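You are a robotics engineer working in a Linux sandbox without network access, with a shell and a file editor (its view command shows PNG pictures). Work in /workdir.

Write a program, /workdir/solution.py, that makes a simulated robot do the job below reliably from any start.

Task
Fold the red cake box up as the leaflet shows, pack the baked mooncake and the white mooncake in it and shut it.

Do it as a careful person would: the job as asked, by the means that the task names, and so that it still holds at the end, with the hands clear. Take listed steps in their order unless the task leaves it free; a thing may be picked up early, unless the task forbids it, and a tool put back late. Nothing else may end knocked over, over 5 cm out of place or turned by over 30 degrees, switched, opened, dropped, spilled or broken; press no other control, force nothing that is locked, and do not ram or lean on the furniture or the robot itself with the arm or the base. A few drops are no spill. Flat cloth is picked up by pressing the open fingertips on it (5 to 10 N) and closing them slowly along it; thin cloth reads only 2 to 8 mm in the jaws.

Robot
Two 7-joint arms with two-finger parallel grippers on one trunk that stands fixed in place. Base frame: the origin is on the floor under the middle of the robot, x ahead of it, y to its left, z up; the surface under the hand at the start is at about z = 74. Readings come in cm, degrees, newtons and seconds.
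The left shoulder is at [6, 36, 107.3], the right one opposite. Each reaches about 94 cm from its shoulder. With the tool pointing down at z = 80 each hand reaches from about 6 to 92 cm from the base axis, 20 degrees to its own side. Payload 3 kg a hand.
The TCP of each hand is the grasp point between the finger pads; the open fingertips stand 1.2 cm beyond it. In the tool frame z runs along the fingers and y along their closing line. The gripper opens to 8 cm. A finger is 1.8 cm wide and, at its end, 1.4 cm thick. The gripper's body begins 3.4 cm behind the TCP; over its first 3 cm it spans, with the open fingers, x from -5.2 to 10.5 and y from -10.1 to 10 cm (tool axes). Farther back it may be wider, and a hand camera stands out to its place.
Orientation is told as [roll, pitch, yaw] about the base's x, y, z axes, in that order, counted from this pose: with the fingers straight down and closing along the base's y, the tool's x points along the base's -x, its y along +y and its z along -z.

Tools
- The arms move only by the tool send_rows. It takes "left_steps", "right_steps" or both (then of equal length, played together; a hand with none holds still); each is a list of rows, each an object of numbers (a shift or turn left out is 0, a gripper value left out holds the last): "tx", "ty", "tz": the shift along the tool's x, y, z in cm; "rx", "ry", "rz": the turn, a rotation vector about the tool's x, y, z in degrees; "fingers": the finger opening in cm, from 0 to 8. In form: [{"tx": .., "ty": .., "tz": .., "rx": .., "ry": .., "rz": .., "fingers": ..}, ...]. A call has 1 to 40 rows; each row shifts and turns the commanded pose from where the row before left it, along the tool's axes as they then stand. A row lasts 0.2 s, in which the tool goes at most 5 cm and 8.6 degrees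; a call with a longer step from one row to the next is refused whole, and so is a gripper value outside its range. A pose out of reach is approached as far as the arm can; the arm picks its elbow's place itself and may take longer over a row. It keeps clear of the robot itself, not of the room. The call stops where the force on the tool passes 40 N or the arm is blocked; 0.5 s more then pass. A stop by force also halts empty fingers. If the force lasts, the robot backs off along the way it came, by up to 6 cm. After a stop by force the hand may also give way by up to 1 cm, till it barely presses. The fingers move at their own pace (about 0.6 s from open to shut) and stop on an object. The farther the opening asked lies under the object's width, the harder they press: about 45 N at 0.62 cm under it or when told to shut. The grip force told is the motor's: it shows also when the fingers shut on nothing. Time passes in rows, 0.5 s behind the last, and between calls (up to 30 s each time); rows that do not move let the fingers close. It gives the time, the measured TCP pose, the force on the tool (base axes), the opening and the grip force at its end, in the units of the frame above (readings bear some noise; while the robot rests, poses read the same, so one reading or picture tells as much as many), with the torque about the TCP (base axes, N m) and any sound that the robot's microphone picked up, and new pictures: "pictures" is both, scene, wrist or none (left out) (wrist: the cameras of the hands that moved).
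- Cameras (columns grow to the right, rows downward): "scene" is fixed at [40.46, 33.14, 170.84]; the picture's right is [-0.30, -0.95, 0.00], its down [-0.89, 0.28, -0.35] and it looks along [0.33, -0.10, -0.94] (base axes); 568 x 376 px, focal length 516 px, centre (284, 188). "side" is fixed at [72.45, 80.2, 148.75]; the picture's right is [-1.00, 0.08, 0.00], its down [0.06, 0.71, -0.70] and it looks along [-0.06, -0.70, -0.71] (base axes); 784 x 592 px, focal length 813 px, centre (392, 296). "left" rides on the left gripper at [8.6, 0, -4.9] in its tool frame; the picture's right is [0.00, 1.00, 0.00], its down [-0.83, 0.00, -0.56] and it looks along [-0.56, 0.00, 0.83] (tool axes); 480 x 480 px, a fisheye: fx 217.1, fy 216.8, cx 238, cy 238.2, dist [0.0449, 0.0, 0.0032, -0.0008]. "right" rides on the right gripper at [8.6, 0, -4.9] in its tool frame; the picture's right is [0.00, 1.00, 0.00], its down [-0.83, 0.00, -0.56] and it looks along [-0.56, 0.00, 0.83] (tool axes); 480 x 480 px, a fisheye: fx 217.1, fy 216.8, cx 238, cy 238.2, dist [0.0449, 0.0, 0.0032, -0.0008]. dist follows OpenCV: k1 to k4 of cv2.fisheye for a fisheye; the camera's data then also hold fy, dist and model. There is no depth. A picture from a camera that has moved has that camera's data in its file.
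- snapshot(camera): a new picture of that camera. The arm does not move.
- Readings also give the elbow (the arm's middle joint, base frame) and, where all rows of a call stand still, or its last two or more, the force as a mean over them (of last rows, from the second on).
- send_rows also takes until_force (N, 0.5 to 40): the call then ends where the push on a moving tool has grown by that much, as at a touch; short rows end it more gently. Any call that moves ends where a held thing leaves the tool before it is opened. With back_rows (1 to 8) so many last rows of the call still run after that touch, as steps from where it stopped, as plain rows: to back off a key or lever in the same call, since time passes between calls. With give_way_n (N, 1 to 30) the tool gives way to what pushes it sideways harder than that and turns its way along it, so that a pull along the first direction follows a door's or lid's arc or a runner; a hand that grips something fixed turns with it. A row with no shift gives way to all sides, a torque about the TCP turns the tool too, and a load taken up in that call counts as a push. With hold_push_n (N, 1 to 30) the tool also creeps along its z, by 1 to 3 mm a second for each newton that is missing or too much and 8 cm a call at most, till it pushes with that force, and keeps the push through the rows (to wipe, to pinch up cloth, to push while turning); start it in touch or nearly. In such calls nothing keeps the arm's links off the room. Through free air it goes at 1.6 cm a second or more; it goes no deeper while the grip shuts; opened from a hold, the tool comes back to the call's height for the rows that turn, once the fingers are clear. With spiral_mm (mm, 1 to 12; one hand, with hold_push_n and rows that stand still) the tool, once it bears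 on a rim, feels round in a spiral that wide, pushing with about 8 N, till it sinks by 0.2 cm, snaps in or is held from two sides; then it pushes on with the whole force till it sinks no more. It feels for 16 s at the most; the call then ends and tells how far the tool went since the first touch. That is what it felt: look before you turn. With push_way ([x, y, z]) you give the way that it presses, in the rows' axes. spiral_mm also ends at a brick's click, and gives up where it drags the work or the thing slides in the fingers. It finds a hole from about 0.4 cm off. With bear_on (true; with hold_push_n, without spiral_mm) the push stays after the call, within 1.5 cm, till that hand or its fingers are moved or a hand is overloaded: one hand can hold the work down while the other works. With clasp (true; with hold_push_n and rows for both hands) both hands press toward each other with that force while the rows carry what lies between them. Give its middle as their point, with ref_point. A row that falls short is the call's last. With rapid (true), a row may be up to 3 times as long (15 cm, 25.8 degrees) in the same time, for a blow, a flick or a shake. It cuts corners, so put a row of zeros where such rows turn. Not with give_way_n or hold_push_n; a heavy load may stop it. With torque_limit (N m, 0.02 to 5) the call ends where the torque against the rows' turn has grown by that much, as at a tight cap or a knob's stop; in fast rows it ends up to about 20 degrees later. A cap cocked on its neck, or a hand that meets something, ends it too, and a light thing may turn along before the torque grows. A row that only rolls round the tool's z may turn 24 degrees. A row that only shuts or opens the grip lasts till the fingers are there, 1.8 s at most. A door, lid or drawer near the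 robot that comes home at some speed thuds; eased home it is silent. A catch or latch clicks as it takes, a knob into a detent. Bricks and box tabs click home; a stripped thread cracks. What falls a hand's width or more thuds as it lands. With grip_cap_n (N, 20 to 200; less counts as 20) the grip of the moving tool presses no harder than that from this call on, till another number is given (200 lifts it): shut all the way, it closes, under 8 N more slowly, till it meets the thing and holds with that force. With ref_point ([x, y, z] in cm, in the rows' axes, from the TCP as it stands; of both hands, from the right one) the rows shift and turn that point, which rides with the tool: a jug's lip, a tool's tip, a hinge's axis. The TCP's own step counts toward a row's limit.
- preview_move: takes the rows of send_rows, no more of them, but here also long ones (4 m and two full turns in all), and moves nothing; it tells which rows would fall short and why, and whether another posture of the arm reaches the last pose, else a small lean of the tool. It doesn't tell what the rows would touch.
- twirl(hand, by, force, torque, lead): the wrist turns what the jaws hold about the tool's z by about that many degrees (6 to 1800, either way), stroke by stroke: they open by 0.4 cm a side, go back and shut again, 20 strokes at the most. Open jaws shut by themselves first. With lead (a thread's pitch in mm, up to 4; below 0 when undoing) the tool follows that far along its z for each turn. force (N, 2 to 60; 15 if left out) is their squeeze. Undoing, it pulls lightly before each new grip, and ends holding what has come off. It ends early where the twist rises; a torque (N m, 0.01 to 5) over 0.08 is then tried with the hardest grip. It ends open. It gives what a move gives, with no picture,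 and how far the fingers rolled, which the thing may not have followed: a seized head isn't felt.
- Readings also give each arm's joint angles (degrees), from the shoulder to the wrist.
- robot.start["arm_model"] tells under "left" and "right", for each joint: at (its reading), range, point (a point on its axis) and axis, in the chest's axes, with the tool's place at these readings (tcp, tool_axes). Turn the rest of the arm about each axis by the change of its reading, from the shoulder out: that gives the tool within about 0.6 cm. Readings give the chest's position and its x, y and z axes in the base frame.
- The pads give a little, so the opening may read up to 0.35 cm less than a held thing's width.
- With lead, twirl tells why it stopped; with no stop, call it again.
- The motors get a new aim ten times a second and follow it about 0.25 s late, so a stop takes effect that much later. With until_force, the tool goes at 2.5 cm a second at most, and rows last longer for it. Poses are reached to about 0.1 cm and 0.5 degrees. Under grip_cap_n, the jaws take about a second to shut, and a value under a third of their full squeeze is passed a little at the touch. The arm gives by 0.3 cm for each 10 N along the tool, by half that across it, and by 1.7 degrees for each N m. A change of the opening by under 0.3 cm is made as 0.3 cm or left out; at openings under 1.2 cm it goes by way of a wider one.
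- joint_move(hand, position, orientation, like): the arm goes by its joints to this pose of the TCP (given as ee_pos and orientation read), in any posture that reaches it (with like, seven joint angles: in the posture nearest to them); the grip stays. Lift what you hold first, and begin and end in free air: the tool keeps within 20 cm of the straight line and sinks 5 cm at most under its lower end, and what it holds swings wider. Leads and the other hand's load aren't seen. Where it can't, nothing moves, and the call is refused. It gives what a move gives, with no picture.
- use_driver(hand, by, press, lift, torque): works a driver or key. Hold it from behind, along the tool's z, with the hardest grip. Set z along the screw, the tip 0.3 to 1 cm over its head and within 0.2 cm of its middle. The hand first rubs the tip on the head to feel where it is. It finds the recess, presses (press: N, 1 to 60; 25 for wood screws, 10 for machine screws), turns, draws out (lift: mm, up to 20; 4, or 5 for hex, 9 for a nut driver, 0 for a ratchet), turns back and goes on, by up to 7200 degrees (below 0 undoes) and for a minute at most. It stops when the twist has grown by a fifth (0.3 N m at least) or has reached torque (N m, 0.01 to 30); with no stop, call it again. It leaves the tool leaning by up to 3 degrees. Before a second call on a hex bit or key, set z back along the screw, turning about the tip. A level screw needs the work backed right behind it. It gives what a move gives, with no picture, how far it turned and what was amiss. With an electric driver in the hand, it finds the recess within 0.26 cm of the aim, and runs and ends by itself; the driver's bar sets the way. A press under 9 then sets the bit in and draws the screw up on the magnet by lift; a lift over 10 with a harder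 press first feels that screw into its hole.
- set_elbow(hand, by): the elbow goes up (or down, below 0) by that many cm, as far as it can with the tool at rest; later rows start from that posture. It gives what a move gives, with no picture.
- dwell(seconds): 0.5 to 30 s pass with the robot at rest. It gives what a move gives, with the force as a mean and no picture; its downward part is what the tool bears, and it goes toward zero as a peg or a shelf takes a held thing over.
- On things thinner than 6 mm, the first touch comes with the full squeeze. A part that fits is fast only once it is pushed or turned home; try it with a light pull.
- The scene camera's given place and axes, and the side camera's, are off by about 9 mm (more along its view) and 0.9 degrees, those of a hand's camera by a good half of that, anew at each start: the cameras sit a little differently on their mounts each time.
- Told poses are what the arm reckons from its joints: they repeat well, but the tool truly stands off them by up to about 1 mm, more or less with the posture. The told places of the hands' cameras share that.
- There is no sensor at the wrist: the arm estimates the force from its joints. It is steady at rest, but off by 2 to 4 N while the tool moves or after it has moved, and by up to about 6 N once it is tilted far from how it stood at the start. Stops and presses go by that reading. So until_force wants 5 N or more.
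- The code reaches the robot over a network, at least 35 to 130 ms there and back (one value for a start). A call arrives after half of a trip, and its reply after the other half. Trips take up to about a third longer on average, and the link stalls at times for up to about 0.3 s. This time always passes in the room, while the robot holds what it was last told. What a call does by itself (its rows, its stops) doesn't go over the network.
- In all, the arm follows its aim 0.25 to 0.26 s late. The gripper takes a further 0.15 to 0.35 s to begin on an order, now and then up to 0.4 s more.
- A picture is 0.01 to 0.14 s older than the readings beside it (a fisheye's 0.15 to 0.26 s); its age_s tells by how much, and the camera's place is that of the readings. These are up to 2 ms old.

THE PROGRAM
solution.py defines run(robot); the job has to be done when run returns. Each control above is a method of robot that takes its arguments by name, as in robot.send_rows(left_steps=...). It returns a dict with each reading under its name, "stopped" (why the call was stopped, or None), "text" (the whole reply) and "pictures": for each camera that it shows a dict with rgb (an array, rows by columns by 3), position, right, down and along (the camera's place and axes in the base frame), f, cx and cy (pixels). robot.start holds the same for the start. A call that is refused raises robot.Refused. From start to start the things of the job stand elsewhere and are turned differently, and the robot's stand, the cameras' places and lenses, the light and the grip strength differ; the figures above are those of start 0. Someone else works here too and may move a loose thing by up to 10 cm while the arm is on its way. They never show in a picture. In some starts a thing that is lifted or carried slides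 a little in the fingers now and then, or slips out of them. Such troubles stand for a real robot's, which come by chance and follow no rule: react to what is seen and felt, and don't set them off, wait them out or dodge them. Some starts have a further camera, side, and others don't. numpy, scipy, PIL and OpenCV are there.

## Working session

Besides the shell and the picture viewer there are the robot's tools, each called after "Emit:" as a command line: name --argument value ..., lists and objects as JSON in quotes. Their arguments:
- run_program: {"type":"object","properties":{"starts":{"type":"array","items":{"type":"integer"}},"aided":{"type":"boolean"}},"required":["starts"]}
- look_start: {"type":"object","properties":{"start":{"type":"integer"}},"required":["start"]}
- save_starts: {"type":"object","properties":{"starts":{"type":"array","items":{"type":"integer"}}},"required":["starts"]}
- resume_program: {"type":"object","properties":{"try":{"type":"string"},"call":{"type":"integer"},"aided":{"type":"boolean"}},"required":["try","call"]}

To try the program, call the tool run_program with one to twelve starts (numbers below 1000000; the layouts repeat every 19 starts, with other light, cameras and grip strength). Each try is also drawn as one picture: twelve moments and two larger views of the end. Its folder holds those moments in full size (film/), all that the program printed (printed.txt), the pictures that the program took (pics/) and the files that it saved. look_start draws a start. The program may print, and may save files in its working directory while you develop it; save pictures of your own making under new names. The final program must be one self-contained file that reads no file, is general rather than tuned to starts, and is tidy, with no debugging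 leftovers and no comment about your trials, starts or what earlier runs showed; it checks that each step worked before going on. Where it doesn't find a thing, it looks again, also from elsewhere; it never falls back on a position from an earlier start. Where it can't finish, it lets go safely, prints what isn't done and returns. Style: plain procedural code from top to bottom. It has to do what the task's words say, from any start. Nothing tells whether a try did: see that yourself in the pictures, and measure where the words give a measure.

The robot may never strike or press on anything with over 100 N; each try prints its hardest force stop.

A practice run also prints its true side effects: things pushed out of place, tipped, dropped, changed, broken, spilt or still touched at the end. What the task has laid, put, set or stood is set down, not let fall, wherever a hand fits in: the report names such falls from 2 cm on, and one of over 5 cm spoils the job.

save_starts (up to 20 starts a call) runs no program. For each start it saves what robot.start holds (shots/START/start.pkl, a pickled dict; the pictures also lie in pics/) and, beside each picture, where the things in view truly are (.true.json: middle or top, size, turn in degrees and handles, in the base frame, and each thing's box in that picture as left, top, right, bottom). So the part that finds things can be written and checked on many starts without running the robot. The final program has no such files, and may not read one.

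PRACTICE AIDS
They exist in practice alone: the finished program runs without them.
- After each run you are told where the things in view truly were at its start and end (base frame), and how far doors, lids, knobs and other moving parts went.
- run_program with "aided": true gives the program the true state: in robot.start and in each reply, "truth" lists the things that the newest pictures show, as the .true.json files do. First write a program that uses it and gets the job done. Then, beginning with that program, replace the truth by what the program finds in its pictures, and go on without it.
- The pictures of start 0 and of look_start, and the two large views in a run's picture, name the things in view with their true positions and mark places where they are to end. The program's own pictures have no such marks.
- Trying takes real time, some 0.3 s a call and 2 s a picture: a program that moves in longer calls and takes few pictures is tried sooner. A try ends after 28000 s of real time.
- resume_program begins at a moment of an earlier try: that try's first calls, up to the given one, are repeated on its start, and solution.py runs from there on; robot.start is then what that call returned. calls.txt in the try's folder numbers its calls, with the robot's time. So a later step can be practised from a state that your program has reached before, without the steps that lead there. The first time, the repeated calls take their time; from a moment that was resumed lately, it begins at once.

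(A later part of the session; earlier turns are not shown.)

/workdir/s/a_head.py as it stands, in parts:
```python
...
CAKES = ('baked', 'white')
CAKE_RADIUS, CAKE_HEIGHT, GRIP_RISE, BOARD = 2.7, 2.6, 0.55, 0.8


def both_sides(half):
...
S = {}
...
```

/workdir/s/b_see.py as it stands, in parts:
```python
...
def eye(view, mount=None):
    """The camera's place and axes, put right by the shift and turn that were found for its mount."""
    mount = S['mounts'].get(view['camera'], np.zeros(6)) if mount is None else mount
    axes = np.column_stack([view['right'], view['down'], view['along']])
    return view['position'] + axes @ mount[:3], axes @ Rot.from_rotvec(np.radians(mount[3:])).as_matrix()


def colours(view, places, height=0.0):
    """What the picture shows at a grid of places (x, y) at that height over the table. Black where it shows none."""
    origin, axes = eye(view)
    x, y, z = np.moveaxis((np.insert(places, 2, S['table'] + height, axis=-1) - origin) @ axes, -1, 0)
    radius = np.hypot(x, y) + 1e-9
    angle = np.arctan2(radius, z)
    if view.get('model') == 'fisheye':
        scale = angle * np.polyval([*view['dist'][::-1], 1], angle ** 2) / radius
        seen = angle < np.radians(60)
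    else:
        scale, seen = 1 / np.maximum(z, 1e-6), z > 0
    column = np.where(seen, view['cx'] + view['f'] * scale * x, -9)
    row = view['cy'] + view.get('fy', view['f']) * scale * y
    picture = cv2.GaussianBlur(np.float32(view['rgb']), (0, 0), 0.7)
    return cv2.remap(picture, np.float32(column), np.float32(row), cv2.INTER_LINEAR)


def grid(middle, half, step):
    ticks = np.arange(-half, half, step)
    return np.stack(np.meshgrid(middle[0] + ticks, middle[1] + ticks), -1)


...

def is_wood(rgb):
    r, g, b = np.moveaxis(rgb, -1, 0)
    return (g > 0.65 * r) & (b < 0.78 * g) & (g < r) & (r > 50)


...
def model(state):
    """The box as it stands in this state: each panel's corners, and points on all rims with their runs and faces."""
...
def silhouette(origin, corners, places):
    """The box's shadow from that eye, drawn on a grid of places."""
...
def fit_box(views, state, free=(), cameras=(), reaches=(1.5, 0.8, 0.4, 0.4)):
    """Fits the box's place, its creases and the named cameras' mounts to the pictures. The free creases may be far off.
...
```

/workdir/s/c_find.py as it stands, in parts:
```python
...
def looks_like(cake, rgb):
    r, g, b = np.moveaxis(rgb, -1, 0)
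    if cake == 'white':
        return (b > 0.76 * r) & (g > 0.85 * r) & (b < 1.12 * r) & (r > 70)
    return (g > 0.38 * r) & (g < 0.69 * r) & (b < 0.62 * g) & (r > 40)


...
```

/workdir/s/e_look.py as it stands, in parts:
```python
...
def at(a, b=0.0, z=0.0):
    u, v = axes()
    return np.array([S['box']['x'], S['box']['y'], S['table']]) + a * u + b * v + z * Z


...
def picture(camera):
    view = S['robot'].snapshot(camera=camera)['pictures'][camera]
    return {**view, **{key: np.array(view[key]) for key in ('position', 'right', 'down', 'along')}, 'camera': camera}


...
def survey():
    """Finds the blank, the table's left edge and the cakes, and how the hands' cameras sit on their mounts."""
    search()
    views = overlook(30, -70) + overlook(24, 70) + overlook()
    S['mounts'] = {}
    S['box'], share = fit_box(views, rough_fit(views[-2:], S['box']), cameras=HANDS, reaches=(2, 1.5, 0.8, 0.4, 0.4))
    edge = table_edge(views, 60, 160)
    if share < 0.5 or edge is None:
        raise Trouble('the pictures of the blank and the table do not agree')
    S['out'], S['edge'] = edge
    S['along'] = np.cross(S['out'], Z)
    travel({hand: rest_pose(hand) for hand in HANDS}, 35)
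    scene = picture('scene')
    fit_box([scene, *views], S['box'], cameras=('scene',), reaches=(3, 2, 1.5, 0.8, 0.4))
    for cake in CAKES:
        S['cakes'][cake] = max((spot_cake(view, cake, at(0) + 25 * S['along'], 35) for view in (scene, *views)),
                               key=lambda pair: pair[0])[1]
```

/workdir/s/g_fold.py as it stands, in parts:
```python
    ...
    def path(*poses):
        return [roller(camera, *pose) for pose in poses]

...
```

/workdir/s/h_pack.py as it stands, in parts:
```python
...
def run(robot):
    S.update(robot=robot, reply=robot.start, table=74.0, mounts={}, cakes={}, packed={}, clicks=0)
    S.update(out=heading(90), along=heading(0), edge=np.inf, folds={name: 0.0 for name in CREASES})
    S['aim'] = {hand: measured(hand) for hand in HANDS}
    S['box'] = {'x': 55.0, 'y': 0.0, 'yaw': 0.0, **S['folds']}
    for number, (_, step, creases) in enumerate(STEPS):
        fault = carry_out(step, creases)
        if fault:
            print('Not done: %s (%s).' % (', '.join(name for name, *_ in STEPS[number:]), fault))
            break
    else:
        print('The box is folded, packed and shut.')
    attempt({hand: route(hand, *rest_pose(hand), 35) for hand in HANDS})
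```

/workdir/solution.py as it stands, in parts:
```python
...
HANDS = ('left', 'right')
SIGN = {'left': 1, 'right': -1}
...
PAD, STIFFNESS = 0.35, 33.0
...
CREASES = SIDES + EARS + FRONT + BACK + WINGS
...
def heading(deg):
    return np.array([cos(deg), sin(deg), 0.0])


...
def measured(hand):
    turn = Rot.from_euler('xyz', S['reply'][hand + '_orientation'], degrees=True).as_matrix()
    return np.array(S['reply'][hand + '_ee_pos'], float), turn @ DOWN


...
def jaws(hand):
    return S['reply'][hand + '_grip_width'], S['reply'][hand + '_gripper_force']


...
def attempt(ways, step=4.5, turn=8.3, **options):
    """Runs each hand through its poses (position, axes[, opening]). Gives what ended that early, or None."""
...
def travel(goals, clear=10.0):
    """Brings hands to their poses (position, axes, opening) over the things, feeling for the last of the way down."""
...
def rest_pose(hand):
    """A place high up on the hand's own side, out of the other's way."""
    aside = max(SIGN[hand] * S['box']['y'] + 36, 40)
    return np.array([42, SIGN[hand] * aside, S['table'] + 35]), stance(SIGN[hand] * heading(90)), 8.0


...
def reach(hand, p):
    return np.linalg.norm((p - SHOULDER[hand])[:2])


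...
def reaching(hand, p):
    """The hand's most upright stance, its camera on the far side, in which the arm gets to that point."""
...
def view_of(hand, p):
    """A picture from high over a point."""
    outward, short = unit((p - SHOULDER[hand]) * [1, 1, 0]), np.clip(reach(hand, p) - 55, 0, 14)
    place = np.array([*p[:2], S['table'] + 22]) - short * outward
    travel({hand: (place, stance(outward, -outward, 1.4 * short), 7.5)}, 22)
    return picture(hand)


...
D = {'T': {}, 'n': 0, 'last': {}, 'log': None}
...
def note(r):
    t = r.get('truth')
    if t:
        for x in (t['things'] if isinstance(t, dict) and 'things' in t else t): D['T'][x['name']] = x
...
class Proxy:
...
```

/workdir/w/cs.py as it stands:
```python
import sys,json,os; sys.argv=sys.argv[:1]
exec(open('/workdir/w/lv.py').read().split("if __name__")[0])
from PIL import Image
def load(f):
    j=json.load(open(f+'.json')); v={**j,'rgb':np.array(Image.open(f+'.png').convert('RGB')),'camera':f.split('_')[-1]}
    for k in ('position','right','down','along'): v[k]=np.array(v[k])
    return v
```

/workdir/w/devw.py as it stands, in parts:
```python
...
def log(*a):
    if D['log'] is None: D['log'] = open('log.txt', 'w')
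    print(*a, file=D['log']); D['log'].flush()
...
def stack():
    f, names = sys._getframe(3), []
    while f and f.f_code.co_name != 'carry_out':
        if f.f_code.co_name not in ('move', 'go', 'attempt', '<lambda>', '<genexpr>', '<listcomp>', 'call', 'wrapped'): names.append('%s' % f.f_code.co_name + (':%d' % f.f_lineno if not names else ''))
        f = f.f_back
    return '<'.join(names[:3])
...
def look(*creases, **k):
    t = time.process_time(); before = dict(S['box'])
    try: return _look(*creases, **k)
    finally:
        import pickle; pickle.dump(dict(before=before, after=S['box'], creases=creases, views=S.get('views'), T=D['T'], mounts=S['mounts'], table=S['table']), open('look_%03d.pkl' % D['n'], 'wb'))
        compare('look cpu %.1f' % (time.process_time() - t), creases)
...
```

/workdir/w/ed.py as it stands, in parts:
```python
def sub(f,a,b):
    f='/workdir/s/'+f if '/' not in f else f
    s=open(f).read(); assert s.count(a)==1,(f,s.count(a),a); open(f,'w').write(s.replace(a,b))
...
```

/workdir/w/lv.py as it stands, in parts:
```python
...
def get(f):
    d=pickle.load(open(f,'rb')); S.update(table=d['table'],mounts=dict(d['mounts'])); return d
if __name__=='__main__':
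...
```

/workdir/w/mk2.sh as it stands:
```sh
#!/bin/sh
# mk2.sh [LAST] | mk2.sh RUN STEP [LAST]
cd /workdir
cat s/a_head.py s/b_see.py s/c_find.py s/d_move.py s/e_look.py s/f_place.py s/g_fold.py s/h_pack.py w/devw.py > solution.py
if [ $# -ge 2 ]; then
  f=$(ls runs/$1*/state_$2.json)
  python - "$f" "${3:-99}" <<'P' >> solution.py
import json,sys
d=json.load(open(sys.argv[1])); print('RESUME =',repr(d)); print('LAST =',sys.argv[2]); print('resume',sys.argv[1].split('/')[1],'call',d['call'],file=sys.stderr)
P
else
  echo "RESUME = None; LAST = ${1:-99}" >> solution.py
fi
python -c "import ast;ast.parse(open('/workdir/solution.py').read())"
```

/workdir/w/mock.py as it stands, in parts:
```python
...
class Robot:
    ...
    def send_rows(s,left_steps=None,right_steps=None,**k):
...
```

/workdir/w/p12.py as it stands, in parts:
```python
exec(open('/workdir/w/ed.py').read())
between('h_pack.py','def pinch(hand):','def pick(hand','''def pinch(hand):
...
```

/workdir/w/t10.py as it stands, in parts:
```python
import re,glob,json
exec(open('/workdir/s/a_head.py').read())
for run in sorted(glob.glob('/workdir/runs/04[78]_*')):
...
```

```bash
cd /workdir; cat >> w/cs.py <<'E'
def unplain(x):
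    if not isinstance(x, dict): return x
    if 'np' in x: return np.array(x['np'])
    if 'list' in x: return [unplain(v) for v in x['list']]
    return {tuple(k) if isinstance(k, list) else k: unplain(v) for k, v in x['dict']}
def pics(d):
    calls=[int(l.split()[0]) for l in open(d+'/calls.txt') if 'snapshot' in l]
    fs=[f[:-4] for f in sorted(glob.glob(d+'/pics/*.png')) if '/000_' not in f]
    return list(zip(calls,fs))
def state(d,n):
    j=json.load(open(d+'/state_%d.json'%n)); return j,unplain(j['S'])
def first(d,word):
    for l in open(d+'/log.txt'):
        if word in l and l[0].isdigit(): return int(l.split()[0])
    return 10**6
def wood_of(view,box):
    P=grid((box['x'],box['y']),35,0.5); rgb=colours(view,P); m=silhouette(eye(view)[0],model(box)[0],P)
    ring=(cv2.dilate(m,np.ones((21,21)))>0)&(cv2.dilate(m,np.ones((7,7)))==0)&(rgb.sum(-1)>0)
    return rgb[ring]
E
cat > w/t25.py <<'E'
exec(open('/workdir/w/cs.py').read())
data=[]
for d in sorted(glob.glob('/workdir/runs/05[1346]_start*')):
    if not os.path.exists(d+'/state_1.json'): continue
    j,s=state(d,1); S.update(s); ps=pics(d); T=j['T']
    gains={}
    for cam in ('scene','left','right'):
        w=np.vstack([wood_of(load(f),s['box']) for n,f in ps if n<=j['call'] and f.endswith(cam)])
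        gains[cam]=np.array([160,133,94])/np.median(w,0)
    end=first(d,'pinch:')
    for n,f in ps:
        if n>=end: break
        v=load(f); o,A=eye(v)
        for cake in CAKES:
            if cake+' mooncake' not in T: continue
            c=np.array(T[cake+' mooncake']['centre']); ray=(c-o)@A; ang=np.degrees(np.arctan2(np.hypot(*ray[:2]),ray[2]))
            dist=np.linalg.norm(c-o)
            if (v['camera']!='scene' and dist>34) or ang>50 or (v['camera']=='scene' and n>j['call']): continue
            P=grid(c,16,0.2); rgb=colours(v,P,2.1)
            data.append(dict(run=d[14:],n=n,cam=v['camera'],cake=cake,dist=dist,rgb=np.float16(rgb),gain=gains[v['camera']],f=f))
pickle.dump(data,open('/workdir/w/cakes.pkl','wb')); print(len(data))
E
python w/t25.py; cat > w/t26.py <<'E'
exec(open('/workdir/w/cs.py').read())
data=pickle.load(open('/workdir/w/cakes.pkl','rb'))
r=np.linalg.norm(grid((0,0),16,0.2),axis=-1)
def feats(x): return np.stack([x[...,0],x[...,1]/x[...,0],x[...,2]/x[...,1],(x[...,0]-x[...,2]),(x[...,1]-x[...,2])/np.maximum(x[...,0]-x[...,2],1)],-1)
for cake in CAKES:
  for near in (0,1):
    for bal in (0,1):
        F=np.array([np.median(feats(np.float32(d['rgb'])[r<2.0]*(d['gain'] if bal else 1)+.01),0) for d in data if d['cake']==cake and (d['cam']!='scene')==near])
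        print(cake,'hand' if near else 'scene','bal' if bal else 'raw',len(F),*[np.percentile(F[:,k],[0,3,50,97,100]).round(2).tolist() for k in range(5)])
for bal in (0,1):
    F=np.array([np.percentile(feats(x[x.sum(-1)>0]),50,axis=0) for d in data if d['cam']!='scene' for x in [np.float32(d['rgb'])[r>13]*(d['gain'] if bal else 1)]])
    print('wood',bal,*[np.percentile(F[:,k],[0,3,50,97,100]).round(2).tolist() for k in range(5)])
sel=[d for d in data if d['cake']=='baked' and d['cam']!='scene']
sel=sorted(sel,key=lambda d:-np.median(feats(np.float32(d['rgb'])[r<2.0]*d['gain']+.01),0)[1])
sel=sel[:8]+sel[-8:]
cv2.imwrite('/workdir/w/v.png',np.vstack([np.hstack([np.uint8(np.clip(np.float32(d['rgb'])*(d['gain'] if b else 1),0,255))[:,:,::-1] for d in sel[k:k+8]]) for k in (0,8) for b in (0,1)]))
E
python w/t26.py
```

```text
218
baked scene raw 56 [123.45, 128.06, 143.26, 183.49, 206.63] [0.57, 0.59, 0.63, 0.67, 0.67] [0.51, 0.51, 0.54, 0.58, 0.59] [83.19, 84.76, 93.17, 128.15, 141.12] [0.4, 0.41, 0.44, 0.47, 0.48]
baked scene bal 56 [139.97, 140.42, 148.74, 161.36, 164.87] [0.57, 0.58, 0.61, 0.64, 0.65] [0.47, 0.47, 0.52, 0.55, 0.55] [93.12, 93.26, 101.84, 111.02, 116.78] [0.39, 0.4, 0.43, 0.47, 0.47]
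baked hand raw 53 [94.76, 100.26, 132.01, 167.81, 169.76] [0.57, 0.58, 0.61, 0.69, 0.69] [0.47, 0.48, 0.52, 0.63, 0.64] [65.42, 68.94, 87.44, 114.82, 115.78] [0.41, 0.41, 0.43, 0.46, 0.46]
baked hand bal 53 [105.27, 116.24, 139.34, 159.9, 180.74] [0.57, 0.58, 0.62, 0.64, 0.64] [0.47, 0.48, 0.52, 0.54, 0.55] [76.21, 80.46, 94.66, 111.41, 122.83] [0.39, 0.4, 0.44, 0.45, 0.46]
white scene raw 56 [171.01, 171.99, 187.51, 235.3, 251.76] [0.91, 0.94, 0.99, 1.06, 1.06] [0.9, 0.9, 0.94, 1.0, 1.01] [-10.75, -9.16, 13.75, 30.96, 40.75] [-2.12, -0.38, 0.91, 7.88, 9.5]
white scene bal 56 [182.04, 182.32, 194.91, 216.82, 217.64] [0.93, 0.93, 0.96, 1.02, 1.02] [0.83, 0.85, 0.91, 0.94, 0.95] [7.27, 8.95, 23.04, 37.38, 39.48] [0.45, 0.46, 0.72, 1.36, 1.42]
white hand raw 53 [130.26, 144.4, 178.51, 220.63, 221.63] [0.92, 0.93, 0.98, 1.08, 1.09] [0.88, 0.88, 0.95, 1.06, 1.06] [-27.5, -26.61, 14.0, 35.32, 39.5] [-12.0, -11.43, 0.71, 3.34, 4.75]
white hand bal 53 [142.13, 158.72, 187.01, 219.39, 225.33] [0.94, 0.94, 0.99, 1.02, 1.03] [0.88, 0.89, 0.92, 0.98, 0.98] [-1.46, 1.66, 18.05, 26.86, 30.54] [0.38, 0.45, 0.94, 2.09, 3.39]
wood 0 [110.12, 130.09, 158.38, 184.53, 196.75] [0.76, 0.76, 0.81, 0.9, 0.9] [0.64, 0.65, 0.7, 0.8, 0.8] [39.25, 41.44, 65.81, 92.12, 96.19] [0.5, 0.51, 0.56, 0.62, 0.63]
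wood 1 [131.52, 146.39, 163.96, 183.59, 195.37] [0.76, 0.77, 0.81, 0.84, 0.85] [0.65, 0.65, 0.69, 0.73, 0.76] [54.42, 57.83, 72.64, 84.91, 89.33] [0.48, 0.49, 0.58, 0.61, 0.62]
```

View /workdir/w/v.png

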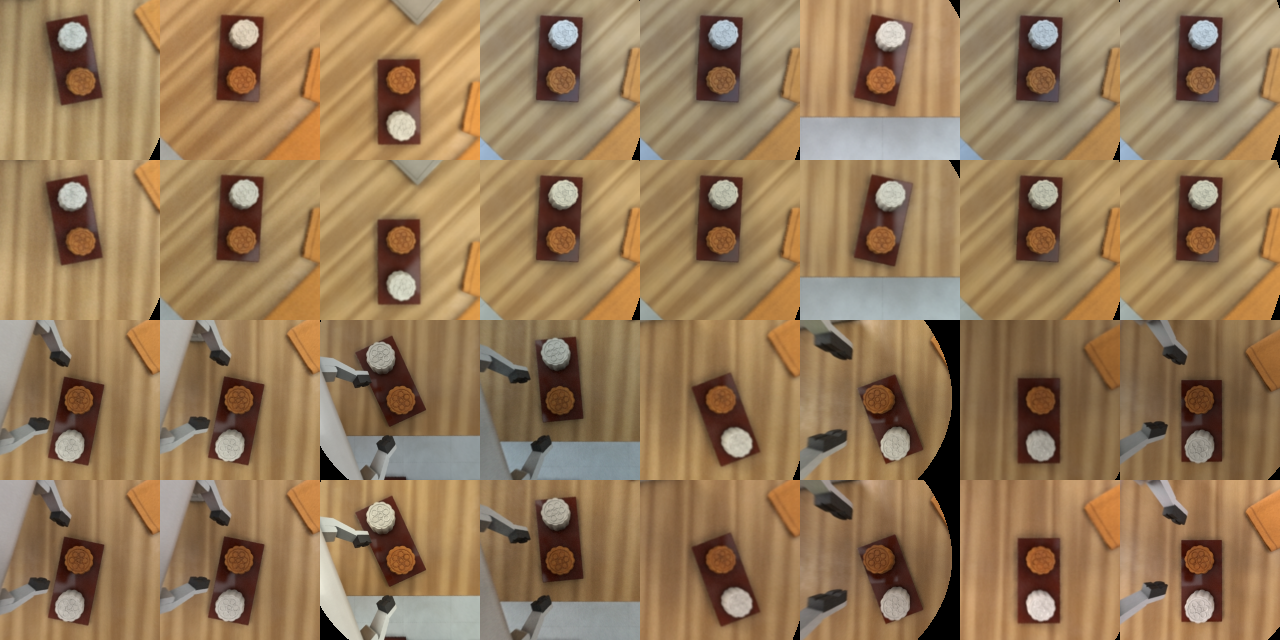

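```bash
cd /workdir; cat w/ed.py; python - <<'E'
exec(open('/workdir/w/ed.py').read())
sub('s/b_see.py',"""    picture = cv2.GaussianBlur(np.float32(view['rgb']), (0, 0), 0.7)
""","""    picture = cv2.GaussianBlur(np.float32(view['rgb'] * S['gains'].get(view['camera'], 1)), (0, 0), 0.7)
""")
sub('s/b_see.py',"""def is_wood(rgb):
    r, g, b = np.moveaxis(rgb, -1, 0)
    return (g > 0.65 * r) & (b < 0.78 * g) & (g < r) & (r > 50)
""","""def is_wood(rgb, palest=0.8):
    r, g, b = np.moveaxis(rgb, -1, 0)
    return (g > 0.65 * r) & (b < palest * g) & (g < r) & (r > 50)


def balance(views, middle):
    \"\"\"Finds the gains that take out each camera's brightness and colour cast, by the table's wood around a point.\"\"\"
    for camera in {view['camera'] for view in views}:
        rgb = np.vstack([colours(view, grid(middle, 22, 0.5)) for view in views if view['camera'] == camera])
        wood = rgb[is_wood(rgb, 0.92)]
        if len(wood):
            S['gains'][camera] = S['gains'].get(camera, 1) * WOOD / np.median(wood, 0)
""")
sub('s/a_head.py',"""CAKE_RADIUS, CAKE_HEIGHT, GRIP_RISE, BOARD = 2.7, 2.6, 0.55, 0.8
""","""CAKE_RADIUS, CAKE_HEIGHT, GRIP_RISE, BOARD = 2.7, 2.6, 0.55, 0.8
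WOOD = np.array([160.0, 133.0, 94.0])
""")
sub('s/c_find.py',"""        return (b > 0.76 * r) & (g > 0.85 * r) & (b < 1.12 * r) & (r > 70)
    return (g > 0.38 * r) & (g < 0.69 * r) & (b < 0.62 * g) & (r > 40)""","""        return (b > 0.73 * r) & (g > 0.85 * r) & (b < 1.15 * r) & (r > 70)
    return (g > 0.4 * r) & (g < 0.7 * r) & (b < 0.62 * g) & (r > 40)""")
sub('s/e_look.py',"""    S['mounts'] = {}
""","""    S['mounts'] = {}
    balance(views, at(0))
""")
sub('s/e_look.py',"""    scene = picture('scene')
    fit_box(""","""    scene = picture('scene')
    balance([scene], at(0))
    fit_box(""")
sub('s/h_pack.py',"mounts={}, cakes={}","mounts={}, gains={}, cakes={}")
sub('w/devw.py',"mounts=S['mounts'], table","mounts=S['mounts'], gains=S['gains'], table")
sub('w/lv.py',"mounts=dict(d['mounts']))","mounts=dict(d['mounts']),gains=d.get('gains',{}))")
E
sh w/lg.sh 056 102 0 999 330 | sed -n '/STEP 7/,$p' | head -40
```

```text
def sub(f,a,b):
    f='/workdir/s/'+f if '/' not in f else f
    s=open(f).read(); assert s.count(a)==1,(f,s.count(a),a); open(f,'w').write(s.replace(a,b))
def between(f,a,b,new):
    f='/workdir/s/'+f; s=open(f).read(); i=s.index(a); j=s.index(b,i) if b else len(s); open(f,'w').write(s[:i]+new+s[j:])
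#### STEP 7 packing the baked mooncake after call 326
333 t770 pick:1172<pack |r 17.18 35.66 2.93 F -1 1 -1 w7.49 g0.0  
334 t777 pinch:1143 |r 17.19 35.66 2.92 F -0 1 -1 w5.33 g0.1  
335 t779 pinch:1147 |r 17.19 35.66 2.92 F -0 1 -1 w7.62 g0.0  
336 t782 pinch:1143 |r 17.18 35.66 2.93 F -0 0 -1 w5.15 g0.1  
337 t784 pinch:1147 |r 17.18 35.66 2.92 F -0 0 -1 w7.64 g0.0  
338 t786 pinch:1143 |r 17.18 35.66 2.92 F -0 0 -1 w5.07 g0.9  
339 t789 pinch:1147 |r 17.18 35.66 2.92 F -0 0 -1 w7.59 g0.1  
340 t790 pinch:1143 |r 17.18 35.66 2.92 F -0 1 -1 w5.04 g1.9  stopped in row 5 (right hand): the held thing left the tool
     joints ('left', [-1, -33, -14, 147, -8, 66, -99], [41.9, 46.5, 109.0]) ('right', [18, 80, 4, 46, -7, 20, -176], [88.3, -6.5, 76.9])
341 t792 pinch:1147 |r 17.18 35.66 2.92 F -0 0 -2 w7.64 g0.1  
342 t793 pinch:1143 |r 17.18 35.66 2.94 F -1 1 -1 w4.63 g21.9  stopped in row 3 (right hand): the held thing left the tool
     joints ('left', [-1, -33, -14, 147, -8, 66, -99], [41.9, 46.5, 109.0]) ('right', [18, 80, 4, 46, -7, 20, -176], [88.3, -6.5, 76.9])
343 t795 carry:1184 |r 17.15 35.59 9.86 F -1 -1 -1 w4.99 g0.1  
  !! TROUBLE the baked mooncake has slipped out of the jaws
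350 t804 straighten:486<retreat  
352 t808 straighten:486<retreat  
  == look cpu 3.2 err 0.18 -0.15 yaw -0.3 at 52.8 10.6 -90 back=28 lid=15 flap=49 | true bw=35 fw=90 iw=98 lbe=88 lf=45 lfe=90 llw=92 ls=91 rbe=88 rfe=90 rlw=95 rs=89 wt=81 | share 0.79
365 t836 pick:1172<pack |r 16.79 35.33 5.78 F 1 1 -0 w7.49 g0.2  the right forearm leant on something, up to 43 N / hardest press of base, trunk or arm so far: 41 N / stopped in row 2 (right hand): the arm was blocked (forearm on something outside)
     joints ('left', [-14, -32, -2, 147, -1, 65, -105], [41.9, 46.5, 109.0]) ('right', [7, 76, 22, 51, -39, 23, -162], [87.9, -6.1, 79.8])
  !! TROUBLE stopped in row 2 (right hand): the arm was blocked (forearm on something outside)
366 t838 retreat:564 |r 16.79 35.32 5.76 F 1 1 -0 w7.49 g0.0  hardest press of base, trunk or arm so far: 41 N
367 t839 retreat:564 |r 16.79 35.32 5.76 F 1 0 -1 w7.49 g0.1  hardest press of base, trunk or arm so far: 41 N
368 t842 retreat:567 |r 23.34 33.63 17.27 F -0 0 -0 w7.49 g0.2  hardest press of base, trunk or arm so far: 41 N
369 t843 retreat:569  hardest press of base, trunk or arm so far: 41 N
370 t844 straighten:486<retreat  hardest press of base, trunk or arm so far: 41 N
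371 t846 retreat:572  hardest press of base, trunk or arm so far: 41 N
372 t848 straighten:486<retreat  hardest press of base, trunk or arm so far: 41 N
373 t850 retreat:572  hardest press of base, trunk or arm so far: 41 N
374 t851 travel:497  hardest press of base, trunk or arm so far: 41 N
375 t854 travel:503  hardest press of base, trunk or arm so far: 41 N
376 t858 travel:503  hardest press of base, trunk or arm so far: 41 N
  == look cpu 2.2 err 0.14 -0.16 yaw -0.4 at 52.7 10.5 -90 back=26 lid=18 flap=48 | true bw=35 fw=90 iw=98 lbe=88 lf=45 lfe=90 llw=92 ls=91 rbe=88 rfe=90 rlw=95 rs=89 wt=81 | share 0.81
379 t861 travel:497  hardest press of base, trunk or arm so far: 41 N
380 t864 travel:503  hardest press of base, trunk or arm so far: 41 N
381 t869 travel:503  hardest press of base, trunk or arm so far: 41 N
383 t872 travel:503 |r 18.45 32.61 7.87 F -1 0 -0 w7.49 g0.0  hardest press of base, trunk or arm so far: 41 N
385 t875 pick:1172<pack |r 17.55 35.39 4.84 F 1 3 -1 w7.49 g0.0  the right forearm leant on something, up to 54 N / hardest press of base, trunk or arm so far: 45 N / stopped in row 2 (right hand): the arm was blocked (forearm on something outside)
     joints ('left', [-14, -32, -2, 147, -1, 65, -105], [42.1, 46.6, 109.0]) ('right', [7, 77, 22, 51, -40, 22, -161], [88.0, -6.8, 78.8])
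  !! TROUBLE stopped in row 2 (right hand): the arm was blocked (forearm on something outside)
```

```bash
cd /workdir; cat w/mock.py; cat w/kin.py
```

```text
"""mock.py FIRST LAST [layouts...]: kinematic dry run of steps FIRST..LAST"""
import sys,os,pickle,itertools,json
os.environ['OMP_NUM_THREADS']='1'
import numpy as np
sys.path.insert(0,'/workdir/w'); import body as B
for f in 'a_head b_see c_find d_move e_look f_place g_fold h_pack'.split(): exec(compile(open(f'/workdir/s/{f}.py').read(),f,'exec'))
GEO=pickle.load(open('/workdir/w/geo.pkl','rb')); OTH=pickle.load(open('/workdir/w/others.pkl','rb'))
SKIP={'move','go','attempt','<lambda>','<genexpr>','<listcomp>','send_rows','where','travel','note','joint_move','<dictcomp>'}
def where():
    f=sys._getframe(1); n=[]
    while f and len(n)<2 and f.f_code.co_name not in ('one','carry_out'):
        if f.f_code.co_name not in SKIP: n.append(f.f_code.co_name+(':%d'%f.f_lineno if not n else ''))
        f=f.f_back
    return '<'.join(n)
class Robot:
    class Refused(Exception): pass
    def __init__(s,i):
        st=pickle.load(open(f'/workdir/shots/{i}/start.pkl','rb')); s.j={h:np.array(st[h+'_joint angles']) for h in HANDS}
        s.kin={h:B.chain(h,s.j[h]) for h in HANDS}; s.cmd={h:s.kin[h][2:] for h in HANDS}; s.w={h:8. for h in HANDS}; s.i=i; s.ev={}; s.t=0
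        g=GEO[i]; s.n,s.O=g['n'],g['O']; s.e=np.cross(s.n,Z); L=OTH[i].get('cake box leaflet')
        s.lc,s.ly=(np.array(L['centre']),L['yaw']) if L else (s.O+35*s.e-49*s.n,bearing(s.e))
        s.start=s.reply(''); s.start['arm_model']=st['arm_model']; s.trace=[]
    def reply(s,text):
        r={'stopped':None,'text':text,'heard':'click','clock':s.t}
        for h in HANDS:
            r[h+'_ee_pos']=s.kin[h][2]; r[h+'_orientation']=Rot.from_matrix(s.kin[h][3]@DOWN).as_euler('xyz',degrees=True); r[h+'_joint angles']=s.j[h]
        return r
    def note(s,kind,val,info,w):
        if val<s.ev.get(kind,(1e9,))[0]: s.ev[kind]=(val,info,w)
    def check(s,w):
        sp={h:B.spheres(h,s.kin[h],s.w[h]) for h in HANDS}
        g=B.gap(sp['left'],sp['right']); s.note('arm',*g,w); s.trace.append((w,g,{h:s.j[h].round().astype(int).tolist() for h in HANDS}))
        for h in HANDS:
            c,r,nm=sp[h]; q=c-s.lc; a=np.abs(q@heading(s.ly))-21; b=np.abs(q@heading(s.ly+90)); z=c[:,2]-74
            d=np.where((z-26.5)*0.94-b*0.34>0,np.hypot(b,z-26.5),(b-9.65+0.364*z)*0.94); d=np.where(a>0,np.hypot(np.maximum(d,0),a),d)-r
            k=np.argmin(d); s.note('leaf',d[k],h[0]+nm[k],w)
            on=((c-s.O)@s.n<r*0.7)&((c-s.O)@s.e>-r*0.7)&(np.array(nm)!='finger'); d=np.where(on,z-r,99); k=np.argmin(d); s.note('table',d[k],h[0]+nm[k],w)
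            if not w.startswith(('pick','pinch','set_down')):
                for p in S['cakes'].values():
                    d=np.hypot(np.maximum(np.linalg.norm((c-p)[:,:2],axis=1)-2.7,0),np.maximum(z-3.4,0))-r; k=np.argmin(d); s.note('cake',d[k],h[0]+nm[k],w)
            lim=B.M[h]['range']; m=np.minimum(s.j[h]-lim[:,0],lim[:,1]-s.j[h]); k=np.argmin(m); s.note('joint',m[k],'%sj%d'%(h[0],k+1),w)
            s.note('j5',180-abs(s.j[h][4]),h[0],w)
    def send_rows(s,left_steps=None,right_steps=None,**k):
        rows={h:r for h,r in (('left',left_steps),('right',right_steps)) if r}; w=where(); text=''
        for n in range(len(next(iter(rows.values())))):
            for h,rr in rows.items():
                r=rr[n]; p,R=s.cmd[h]; p=p+R@[r.get(x,0) for x in ('tx','ty','tz')]; R=R@Rot.from_rotvec(np.radians([r.get(x,0) for x in ('rx','ry','rz')])).as_matrix()
                s.cmd[h]=p,R; s.w[h]=r.get('fingers',s.w[h]); s.j[h],miss,s.kin[h]=B.track(h,s.j[h],p,R)
                if miss>0.4: s.note('miss',-miss,h[0],w)
            s.t+=0.2; s.check(w)
        s.t+=0.9
        return s.reply(text)
    def dwell(s,seconds): return s.reply('')
    def joint_move(s,hand,position,orientation,like=None):
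        p,R=np.array(position),Rot.from_euler('xyz',orientation,degrees=True).as_matrix()@DOWN; s.j[hand]=np.array(like,float)
        for _ in range(3): s.j[hand],miss,s.kin[hand]=B.track(hand,s.j[hand],p,R,0)
        s.cmd[hand]=p,R; s.t+=3; return s.reply('')
_c=itertools.count()
def force(hand): return np.array([0,0,100.*next(_c)*(sys._getframe(1).f_code.co_name=='hold')])
def jaws(hand): return 0.75,4.0
_pp=itertools.count()
def packed_place(cake): return at(0,-3.6*side_toward(S['along'])) if next(_pp)%2 else None
def picture(c): return {}
def look(*c,**k): S['views']=overlook()
def rough_fit(v,state,free=()): return state
def spot_cake(view,cake,middle,half,foot=BOARD): return 1,S['cakes'][cake]
def footing(v,p): return BOARD
def survey():
    r=S['robot']; T=GEO[r.i]['T']; b=T['red cake box']; S['box'].update(x=b['centre'][0],y=b['centre'][1],yaw=wrap(b['yaw']-90))
    travel({hand: rest_pose(hand) for hand in HANDS}, 35)
    overlook(30, -70) + overlook(24, 70) + overlook()
    S['out'],S['edge'],S['along']=r.n,r.O@r.n,r.e
    S['cakes']={c:np.array(T[c+' mooncake']['centre']) for c in CAKES}
    travel({hand: rest_pose(hand) for hand in HANDS}, 35)
if os.path.exists('/workdir/w/mock_extra.py'): exec(open('/workdir/w/mock_extra.py').read())
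LIM={'arm':4,'leaf':3,'table':0.8,'cake':2.5,'joint':3,'miss':0,'j5':70}
def one(i):
    r=Robot(i); S.clear(); out=[]
    S.update(robot=r,reply=r.start,table=74.0,mounts={},cakes={},packed={},clicks=0,folds={},edge=np.inf,out=heading(90),along=heading(0))
    S['aim']={h:measured(h) for h in HANDS}; S['box']={'x':55.,'y':0.,'yaw':0.,**{n:0. for n in CREASES}}
    for k,(_,step,_c) in enumerate(STEPS[:LAST+1]):
        r.ev={}; r.trace=[]
        try: (survey if k==0 else step)()
        except Trouble as t: out.append('%d.%d TROUBLE %s'%(i,k,t)); break
        if k<FIRST: continue
        o=' '.join('[%s %.1f %s %s]'%(kind,v if kind!='j5' else 180-v,info,w) for kind,(v,info,w) in r.ev.items() if v<LIM[kind])
        if o: out.append('%d.%d s%.0f %s'%(i,k,(at(0)-r.O)@r.e,o))
        if os.environ.get('TR'):
            for w,g in itertools.groupby(r.trace,key=lambda t:t[0]):
                g=list(g); m=min(g,key=lambda t:t[1][0]); out.append('     %s gap %.1f %s L%s R%s'%(w,*m[1],g[-1][2]['left'],g[-1][2]['right']))
    if os.environ.get('TT'): out.append('%d time %.0f'%(i,r.t))
    return '\n'.join(out)
if __name__=='__main__':
    FIRST,LAST=int(sys.argv[1]),int(sys.argv[2]); from multiprocessing import Pool
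    with Pool(2) as p:
        for o in p.imap(one,[int(a) for a in sys.argv[3:]] or range(19)):
            if o: print(o)


def chain(hand, joints):
    """Points and axes of the arm's joints, and the tool's pose, at these joint angles (base frame)."""
    model, chest = S['arms'][hand], S['chest']
    R, t, points, axes = np.eye(3), chest, [], []
    for point, axis, turn in zip(model['point'], model['axis'], np.asarray(joints) - model['at']):
        points.append(R @ point + t)
        axes.append(R @ axis)
        R = R @ rot(axis, turn)
        t = points[-1] - R @ point
    return np.array(points), np.array(axes), R @ model['tcp'] + t, R @ np.transpose(model['tool_axes'])


def swivel(hand, points):
    """How far the elbow is swung outward about the line from the shoulder to the wrist, in degrees."""
    line = unit(points[5] - points[0])
    outward = unit(np.cross(Z, line)) * SIGN[hand]
    elbow = points[3] - points[0]
    return np.degrees(np.arctan2(elbow @ outward, elbow @ np.cross(line, outward) * SIGN[hand]))


def posture(hand, p, R, swing):
    """Joint angles that bring the tool to the pose with the elbow swung outward by that much, and the miss."""
    limits = np.array(S['arms'][hand]['range']) + [4, -4]

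    def errors(joints):
        points, _, q, Q = chain(hand, joints)
        return np.r_[q - p, 20 * Rot.from_matrix(Q @ R.T).as_rotvec(), 0.01 * (swivel(hand, points) - swing), 0.001 * joints[[0, 2]]]

    seed = np.array([0, 10, 0, 120, 0, 50, -45.0])
    fit = least_squares(errors, seed, bounds=limits.T, max_nfev=60)
    return fit.x, np.linalg.norm(fit.fun[:6])


def best_posture(hand, p, R):
    lean = -R[:, 2] @ unit(np.cross(Z, p - S['chest'] - [6, 36 * SIGN[hand], 0])) * SIGN[hand]
    return posture(hand, p, R, max(np.degrees(np.arcsin(lean)), 0) + 8)


def settle(hand, p, R):
    joints, miss = best_posture(hand, p, R)
    turn = Rot.from_matrix(R @ DOWN.T).as_euler('xyz', degrees=True)
    S['reply'] = S['robot'].joint_move(hand=hand, position=list(map(float, p)), orientation=list(map(float, turn)), like=list(map(float, joints)))
    note(S['reply']); print('   jm', joints, '%.2f' % miss, extra(S['reply']), S['reply']['clock'])
    S['aim'][hand] = p, R
```

```bash
cd /workdir; cat w/x5.py; for d in runs/05[3456]_start*; do echo -n "$(basename $d | sed s/start//): "; grep -E "^[0-9]+ t[0-9]+ (pinch|carry):" $d/log.txt | grep -v "w7\.[56]" | awk '{s=($0~/left the tool/)?"!":""; for(i=1;i<=NF;i++) if($i~/^w[0-9]/) printf "%s%s/%s%s ", ($3~/carry/?"c":""), substr($i,2), substr($(i+1),2), s}'; echo; done | cut -c1-260
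```

```text
def run(robot):
    note(robot.start); robot=Proxy(robot)
    S.update(robot=robot, reply=robot.start, table=74.0, mounts={}, cakes={}, packed={}, clicks=0)
    S.update(out=heading(90), along=heading(0), edge=np.inf, folds={name: 0.0 for name in CREASES})
    S['aim'] = {hand: measured(hand) for hand in HANDS}
    S['box'] = {'x': 55.0, 'y': 0.0, 'yaw': 0.0, **S['folds']}
    def s(hand): return '%.2f/%.1f'%jaws(hand)
    travel({h: rest_pose(h) for h in HANDS}, 35); picture('scene')
    for n,cake in enumerate(CAKES):
      try:
        place=np.array(D['T'][cake+' mooncake']['centre']); hand=min(HANDS,key=lambda h: reach(h,place)-0.7*SIGN[h])
        travel({h: rest_pose(h) for h in HANDS}, 35); view_of(hand,place)
        R,lean=reaching(hand,place+GRIP_RISE*Z); p=place+GRIP_RISE*Z-PAD*R[:,2]
        travel({hand:(p-6*R[:,2],R,7.6)},7)
        o=[]
        for k in range(3):
            attempt({hand:[(*S['aim'][hand],5.33)]*6}); o.append(s(hand)); attempt({hand:[(*S['aim'][hand],7.6)]*4})
        log('XX',cake,hand,lean,'air 5.33',*o)
        attempt({hand:[(p-4*R[:,2],R,7.6),(p,R)]},step=1.5); slams=0
        for asked in (5.42,5.39,5.36,5.33,5.30,5.27):
            o=[]
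            for k in range(6):
                attempt({hand:[(p,R,asked)]*7}); o.append(s(hand)); slams+=jaws(hand)[1]>9
                attempt({hand:[(p,R,7.6 if n==0 else 6.0)]*6})
                if slams: break
            log('XX  ',asked,*o)
            if slams: break
        attempt({hand:[(p-6*R[:,2]+3*Z,R,7.6)]})
      except Trouble: pass
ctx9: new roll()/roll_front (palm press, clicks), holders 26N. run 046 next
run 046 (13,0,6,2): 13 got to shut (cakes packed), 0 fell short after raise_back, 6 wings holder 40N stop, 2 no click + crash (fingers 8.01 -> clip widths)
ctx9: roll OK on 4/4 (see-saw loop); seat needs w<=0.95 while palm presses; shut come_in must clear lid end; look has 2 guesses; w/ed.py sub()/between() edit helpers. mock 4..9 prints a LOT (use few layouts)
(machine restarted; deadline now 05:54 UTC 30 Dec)
run 047 (13,0,7,2): start 7 FULL SUCCESS. 13: tuck failed + retry bent flap back; 0: baked slipped out over box (7cm fall), fell short; 2: white cake out of reach for left
053_0: 
053_1: 5.34/0.3 5.26/2.5 c5.26/2.4 c5.26/2.7 c5.26/2.9 5.30/0.1 4.91/16.1! c4.91/16.1 c4.91/15.7 c4.91/16.0 
053_10: 
053_12: 
053_15: 5.31/0.5 5.23/3.2 c5.23/2.6 c5.23/2.9 c5.23/2.8 5.31/1.3 5.27/2.6 c5.27/2.6 c5.27/2.6 c5.27/2.8 
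053_16: 
053_3: 
053_9: 5.33/1.3 5.06/16.2! c4.99/15.4 c4.99/15.1 c4.99/15.3 5.01/13.9! c4.99/13.8 c4.99/14.3 c4.99/14.4 
054_0: 5.18/5.6 c5.18/4.9 c5.18/4.9 c5.18/5.5 5.29/1.1 5.26/2.1 c5.26/2.3 c5.26/2.0 c5.26/2.2 
054_10: 5.29/1.7 5.24/2.1! c5.24/2.1 c5.24/2.2 c5.24/2.2 5.29/2.5 c5.29/2.1 c5.29/2.5 c5.29/2.0 
054_11: 5.20/3.3 c5.20/3.9 c5.20/3.5 c5.20/3.2 5.28/1.4 4.91/14.4 c5.24/0.0 5.30/0.0 5.11/3.4 c5.10/3.2 c5.10/3.4 c5.10/3.3 
054_12: 5.18/4.1 c5.18/4.7 c5.18/5.2 c5.18/4.4 5.14/4.4 c5.14/4.1 c5.14/4.3 c5.14/4.1 
054_16: 5.33/1.2 5.28/1.5 5.04/18.5! c4.94/16.0 c4.94/16.4 c4.94/16.2 5.25/0.0 5.23/1.2 5.20/1.9 5.17/1.7 5.15/2.2 c5.15/1.7 c5.15/1.3 c5.15/2.0 
054_3: 5.31/0.5 5.12/5.1 c5.12/5.4 c5.12/5.9 c5.12/5.3 5.18/4.9 c5.18/4.8 c5.18/4.7 c5.18/5.4 
054_4: 5.30/2.4 c5.30/1.7 c5.30/1.4 c5.30/2.0 5.16/5.8 c5.16/5.8 c5.16/5.4 c5.16/5.5 
054_5: 
055_0: 
055_1: 
055_11: 
055_16: 
055_9: 
056_100: 5.31/1.4 5.27/1.9 5.26/2.8 c5.26/2.6 c5.26/2.1 c5.26/2.7 5.20/4.0 c5.20/4.5 c5.20/4.1 c5.20/4.5 
056_101: 5.34/1.7 5.30/2.0 c5.30/1.6 c5.30/1.9 c5.30/2.5 4.96/16.1 c5.34/1.0 c5.34/1.1 c5.30/1.0 
056_102: 5.33/0.1 5.15/0.1 5.07/0.9 5.04/1.9! 4.63/21.9! c4.99/0.1 
056_103: 5.26/0.0 5.18/0.7 5.14/1.4 5.12/1.8 5.11/2.1 c5.11/2.0 c5.11/2.1 c5.11/2.4 5.33/0.6 5.28/2.6 c5.27/1.8 c5.26/1.9 c5.26/1.9 
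056_108: 5.19/5.2 c5.19/5.4 c5.19/5.3 c5.19/5.1 5.25/0.0 5.19/1.0 5.12/2.0! c5.12/2.3 c5.12/2.4 c5.12/2.3 
056_109: 5.18/4.1 c5.18/4.0 c5.18/4.7 c5.18/3.8 5.31/0.4 5.22/1.4 5.18/2.0 c5.18/2.1 c5.18/2.1 c5.18/2.0 
056_111: 5.32/0.0 5.24/2.3 c5.21/1.7 c5.21/1.7 c5.21/1.5 5.30/0.0 5.09/3.3 c5.09/3.6 c5.09/3.2 c5.09/3.0 
056_112: 5.18/4.3 c5.18/4.8 c5.18/4.6 c5.18/4.0 5.16/3.8 c5.16/4.3 c5.16/4.1 c5.16/4.1 
056_113: 5.28/0.2 5.20/1.3 5.16/1.9 5.16/2.4 c5.16/2.2 c5.16/1.8 c5.16/2.0 5.32/0.7 4.88/18.6! c5.20/0.0 5.28/0.4 5.24/0.9 4.88/19.3! c4.84/19.0 c4.84/19.6 c4.84/19.1 
056_95: 5.18/4.0 c5.18/4.8 c5.18/4.7 c5.18/4.7 5.17/4.2 c5.17/3.9 c5.17/4.3 c5.17/4.5 
056_97: 5.18/5.1 c5.18/5.1 c5.18/5.6 c5.18/5.1 5.31/0.9 5.25/2.3 c5.25/2.3 c5.25/2.0 c5.25/2.1 
056_98: 
```

```bash
cd /workdir; grep -h "XX" runs/055_start{9,1}/log.txt | cut -c1-150; cat > w/x6.py <<'E'

def run(robot):
    note(robot.start); robot=Proxy(robot)
    S.update(robot=robot, reply=robot.start, table=74.0, mounts={}, gains={}, cakes={}, packed={}, clicks=0)
    S.update(out=heading(90), along=heading(0), edge=np.inf, folds={name: 0.0 for name in CREASES})
    S['aim'] = {hand: measured(hand) for hand in HANDS}
    S['box'] = {'x': 55.0, 'y': 0.0, 'yaw': 0.0, **S['folds']}
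    def rows(hand,rs,**k):
        t=S['reply']['clock']; S['reply']=robot.send_rows(**{hand+'_steps':rs},**k)
        return '%.2f/%.1f%s(%.1f)'%(*jaws(hand),'!' if S['reply']['stopped'] else '',S['reply']['clock']-t)
    F=lambda w:{'fingers':float(w)}; STILL=[{'tx':0.0}]*3
    travel({h: rest_pose(h) for h in HANDS}, 35); picture('scene')
    cake=min(CAKES,key=lambda c:min(reach(h,np.array(D['T'][c+' mooncake']['centre'])) for h in HANDS))
    place=np.array(D['T'][cake+' mooncake']['centre']); hand=min(HANDS,key=lambda h: reach(h,place)-0.7*SIGN[h])
    for d in (0.05,0.1,0.14,0.16,0.2,0.25,0.29,0.35):
        rows(hand,[F(7.6)]+STILL); log('XX air',d,rows(hand,[F(5.6)]+STILL),rows(hand,[F(5.6-d)]+STILL),rows(hand,STILL),rows(hand,[F(5.6-d)]+STILL))
    view_of(hand,place)
    R,lean=reaching(hand,place+GRIP_RISE*Z); p=place+GRIP_RISE*Z-PAD*R[:,2]
    travel({hand:(p-6*R[:,2],R,7.6)},7)
    attempt({hand:[(p-4*R[:,2],R,7.6),(p,R)]},step=1.5)
    def pattern(n,A):
        if n=='seven': return rows(hand,[F(A)]*7)
        if n=='single': return rows(hand,[F(A)])
        if n=='moving': return rows(hand,[{'tz':0.02,'fingers':A},{'tz':-0.02}]+STILL*2)
        if n=='short': rows(hand,[F(A+0.35)]+STILL); return rows(hand,[F(A)]+STILL)
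        if n=='min': rows(hand,[F(A+0.3)]+STILL); return rows(hand,[F(A+0.11)]+STILL)
    for k in range(5):
        for A in (5.25,5.17):
            for n in ('seven','single','moving','short','min'):
                a=pattern(n,A); b=rows(hand,STILL); c=rows(hand,STILL)
                log('XX',n,A,a,b,c)
                for _ in range(2):
                    rows(hand,[F(7.0)]+STILL)
                    if jaws(hand)[0]>6.8: break
    attempt({hand:[(p-6*R[:,2]+3*Z,R,7.6)]})
E
sh w/mk2.sh; cat w/x6.py >> solution.py
```

```text
XX baked right 26 air 5.33 5.30/0.0 5.30/0.0 5.30/0.1
XX   5.42 5.41/0.1 5.41/0.1 5.41/0.1 5.41/0.1 5.41/0.1 5.41/0.0
XX   5.39 5.41/0.1 5.41/0.1 5.41/0.0 5.41/0.0 5.41/0.1 5.41/0.1
XX   5.36 5.41/0.1 5.41/0.0 5.41/0.2 5.41/0.2 5.41/0.0 5.41/0.1
XX   5.33 5.34/1.5 5.38/0.1 5.34/0.7 5.34/0.3 5.38/0.5 5.38/0.2
XX   5.3 5.34/0.8 5.33/1.7 5.34/1.2 5.33/1.0 5.02/14.4
XX white right 2 air 5.33 5.30/0.0 5.30/0.0 5.30/0.1
XX   5.42 5.41/0.2 5.41/0.0 5.41/0.1 5.41/0.0 5.41/0.2 5.41/0.2
XX   5.39 5.41/0.1 5.41/0.1 5.41/0.1 5.41/0.1 5.41/0.0 5.41/0.1
XX   5.36 5.41/0.1 5.41/0.2 5.41/0.1 5.41/0.0 5.41/0.0 5.41/0.2
XX   5.33 5.34/0.8 5.25/3.1 5.38/0.1 5.25/3.3 5.38/0.2 5.33/1.2
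XX   5.3 5.33/0.1 5.34/0.8 5.31/1.4 5.23/3.5 5.09/15.2
XX baked right 22 air 5.33 5.30/0.0 5.30/0.0 5.30/0.0
XX   5.42 5.38/0.0 5.38/0.1 5.38/0.1 5.38/0.2 5.38/0.1 5.38/0.2
XX   5.39 5.38/0.0 5.38/0.1 5.38/0.1 5.38/0.0 5.38/0.1 5.38/0.0
XX   5.36 5.38/0.0 5.38/0.1 5.38/0.1 5.38/0.1 5.38/0.0 5.38/0.0
XX   5.33 5.34/1.1 5.34/0.5 5.34/1.0 5.34/0.3 5.34/1.0 5.34/0.1
XX   5.3 5.30/1.3 5.34/1.2 5.30/1.4 5.34/1.4 5.34/0.6 5.34/1.1
XX   5.27 5.30/1.8 4.99/15.1
XX white right 6 air 5.33 5.30/0.0 5.30/0.1 5.30/0.0
XX   5.42 5.38/0.1 5.38/0.1 5.38/0.0 5.38/0.1 5.38/0.2 5.38/0.0
XX   5.39 5.38/0.1 5.38/0.0 5.38/0.1 5.38/0.1 5.38/0.1 5.38/0.1
XX   5.36 5.38/0.0 5.38/0.1 5.38/0.2 5.38/0.1 5.38/0.1 5.38/0.0
XX   5.33 5.30/0.4 5.30/0.0 5.30/0.1 5.30/0.1 5.30/0.0 5.30/0.0
XX   5.3 5.30/0.1 5.30/0.0 5.30/0.0 5.30/0.0 5.30/0.1 5.30/0.0
XX   5.27 5.30/0.0 5.30/0.1 5.30/0.0 5.30/0.0 5.30/0.0 5.30/0.0
```

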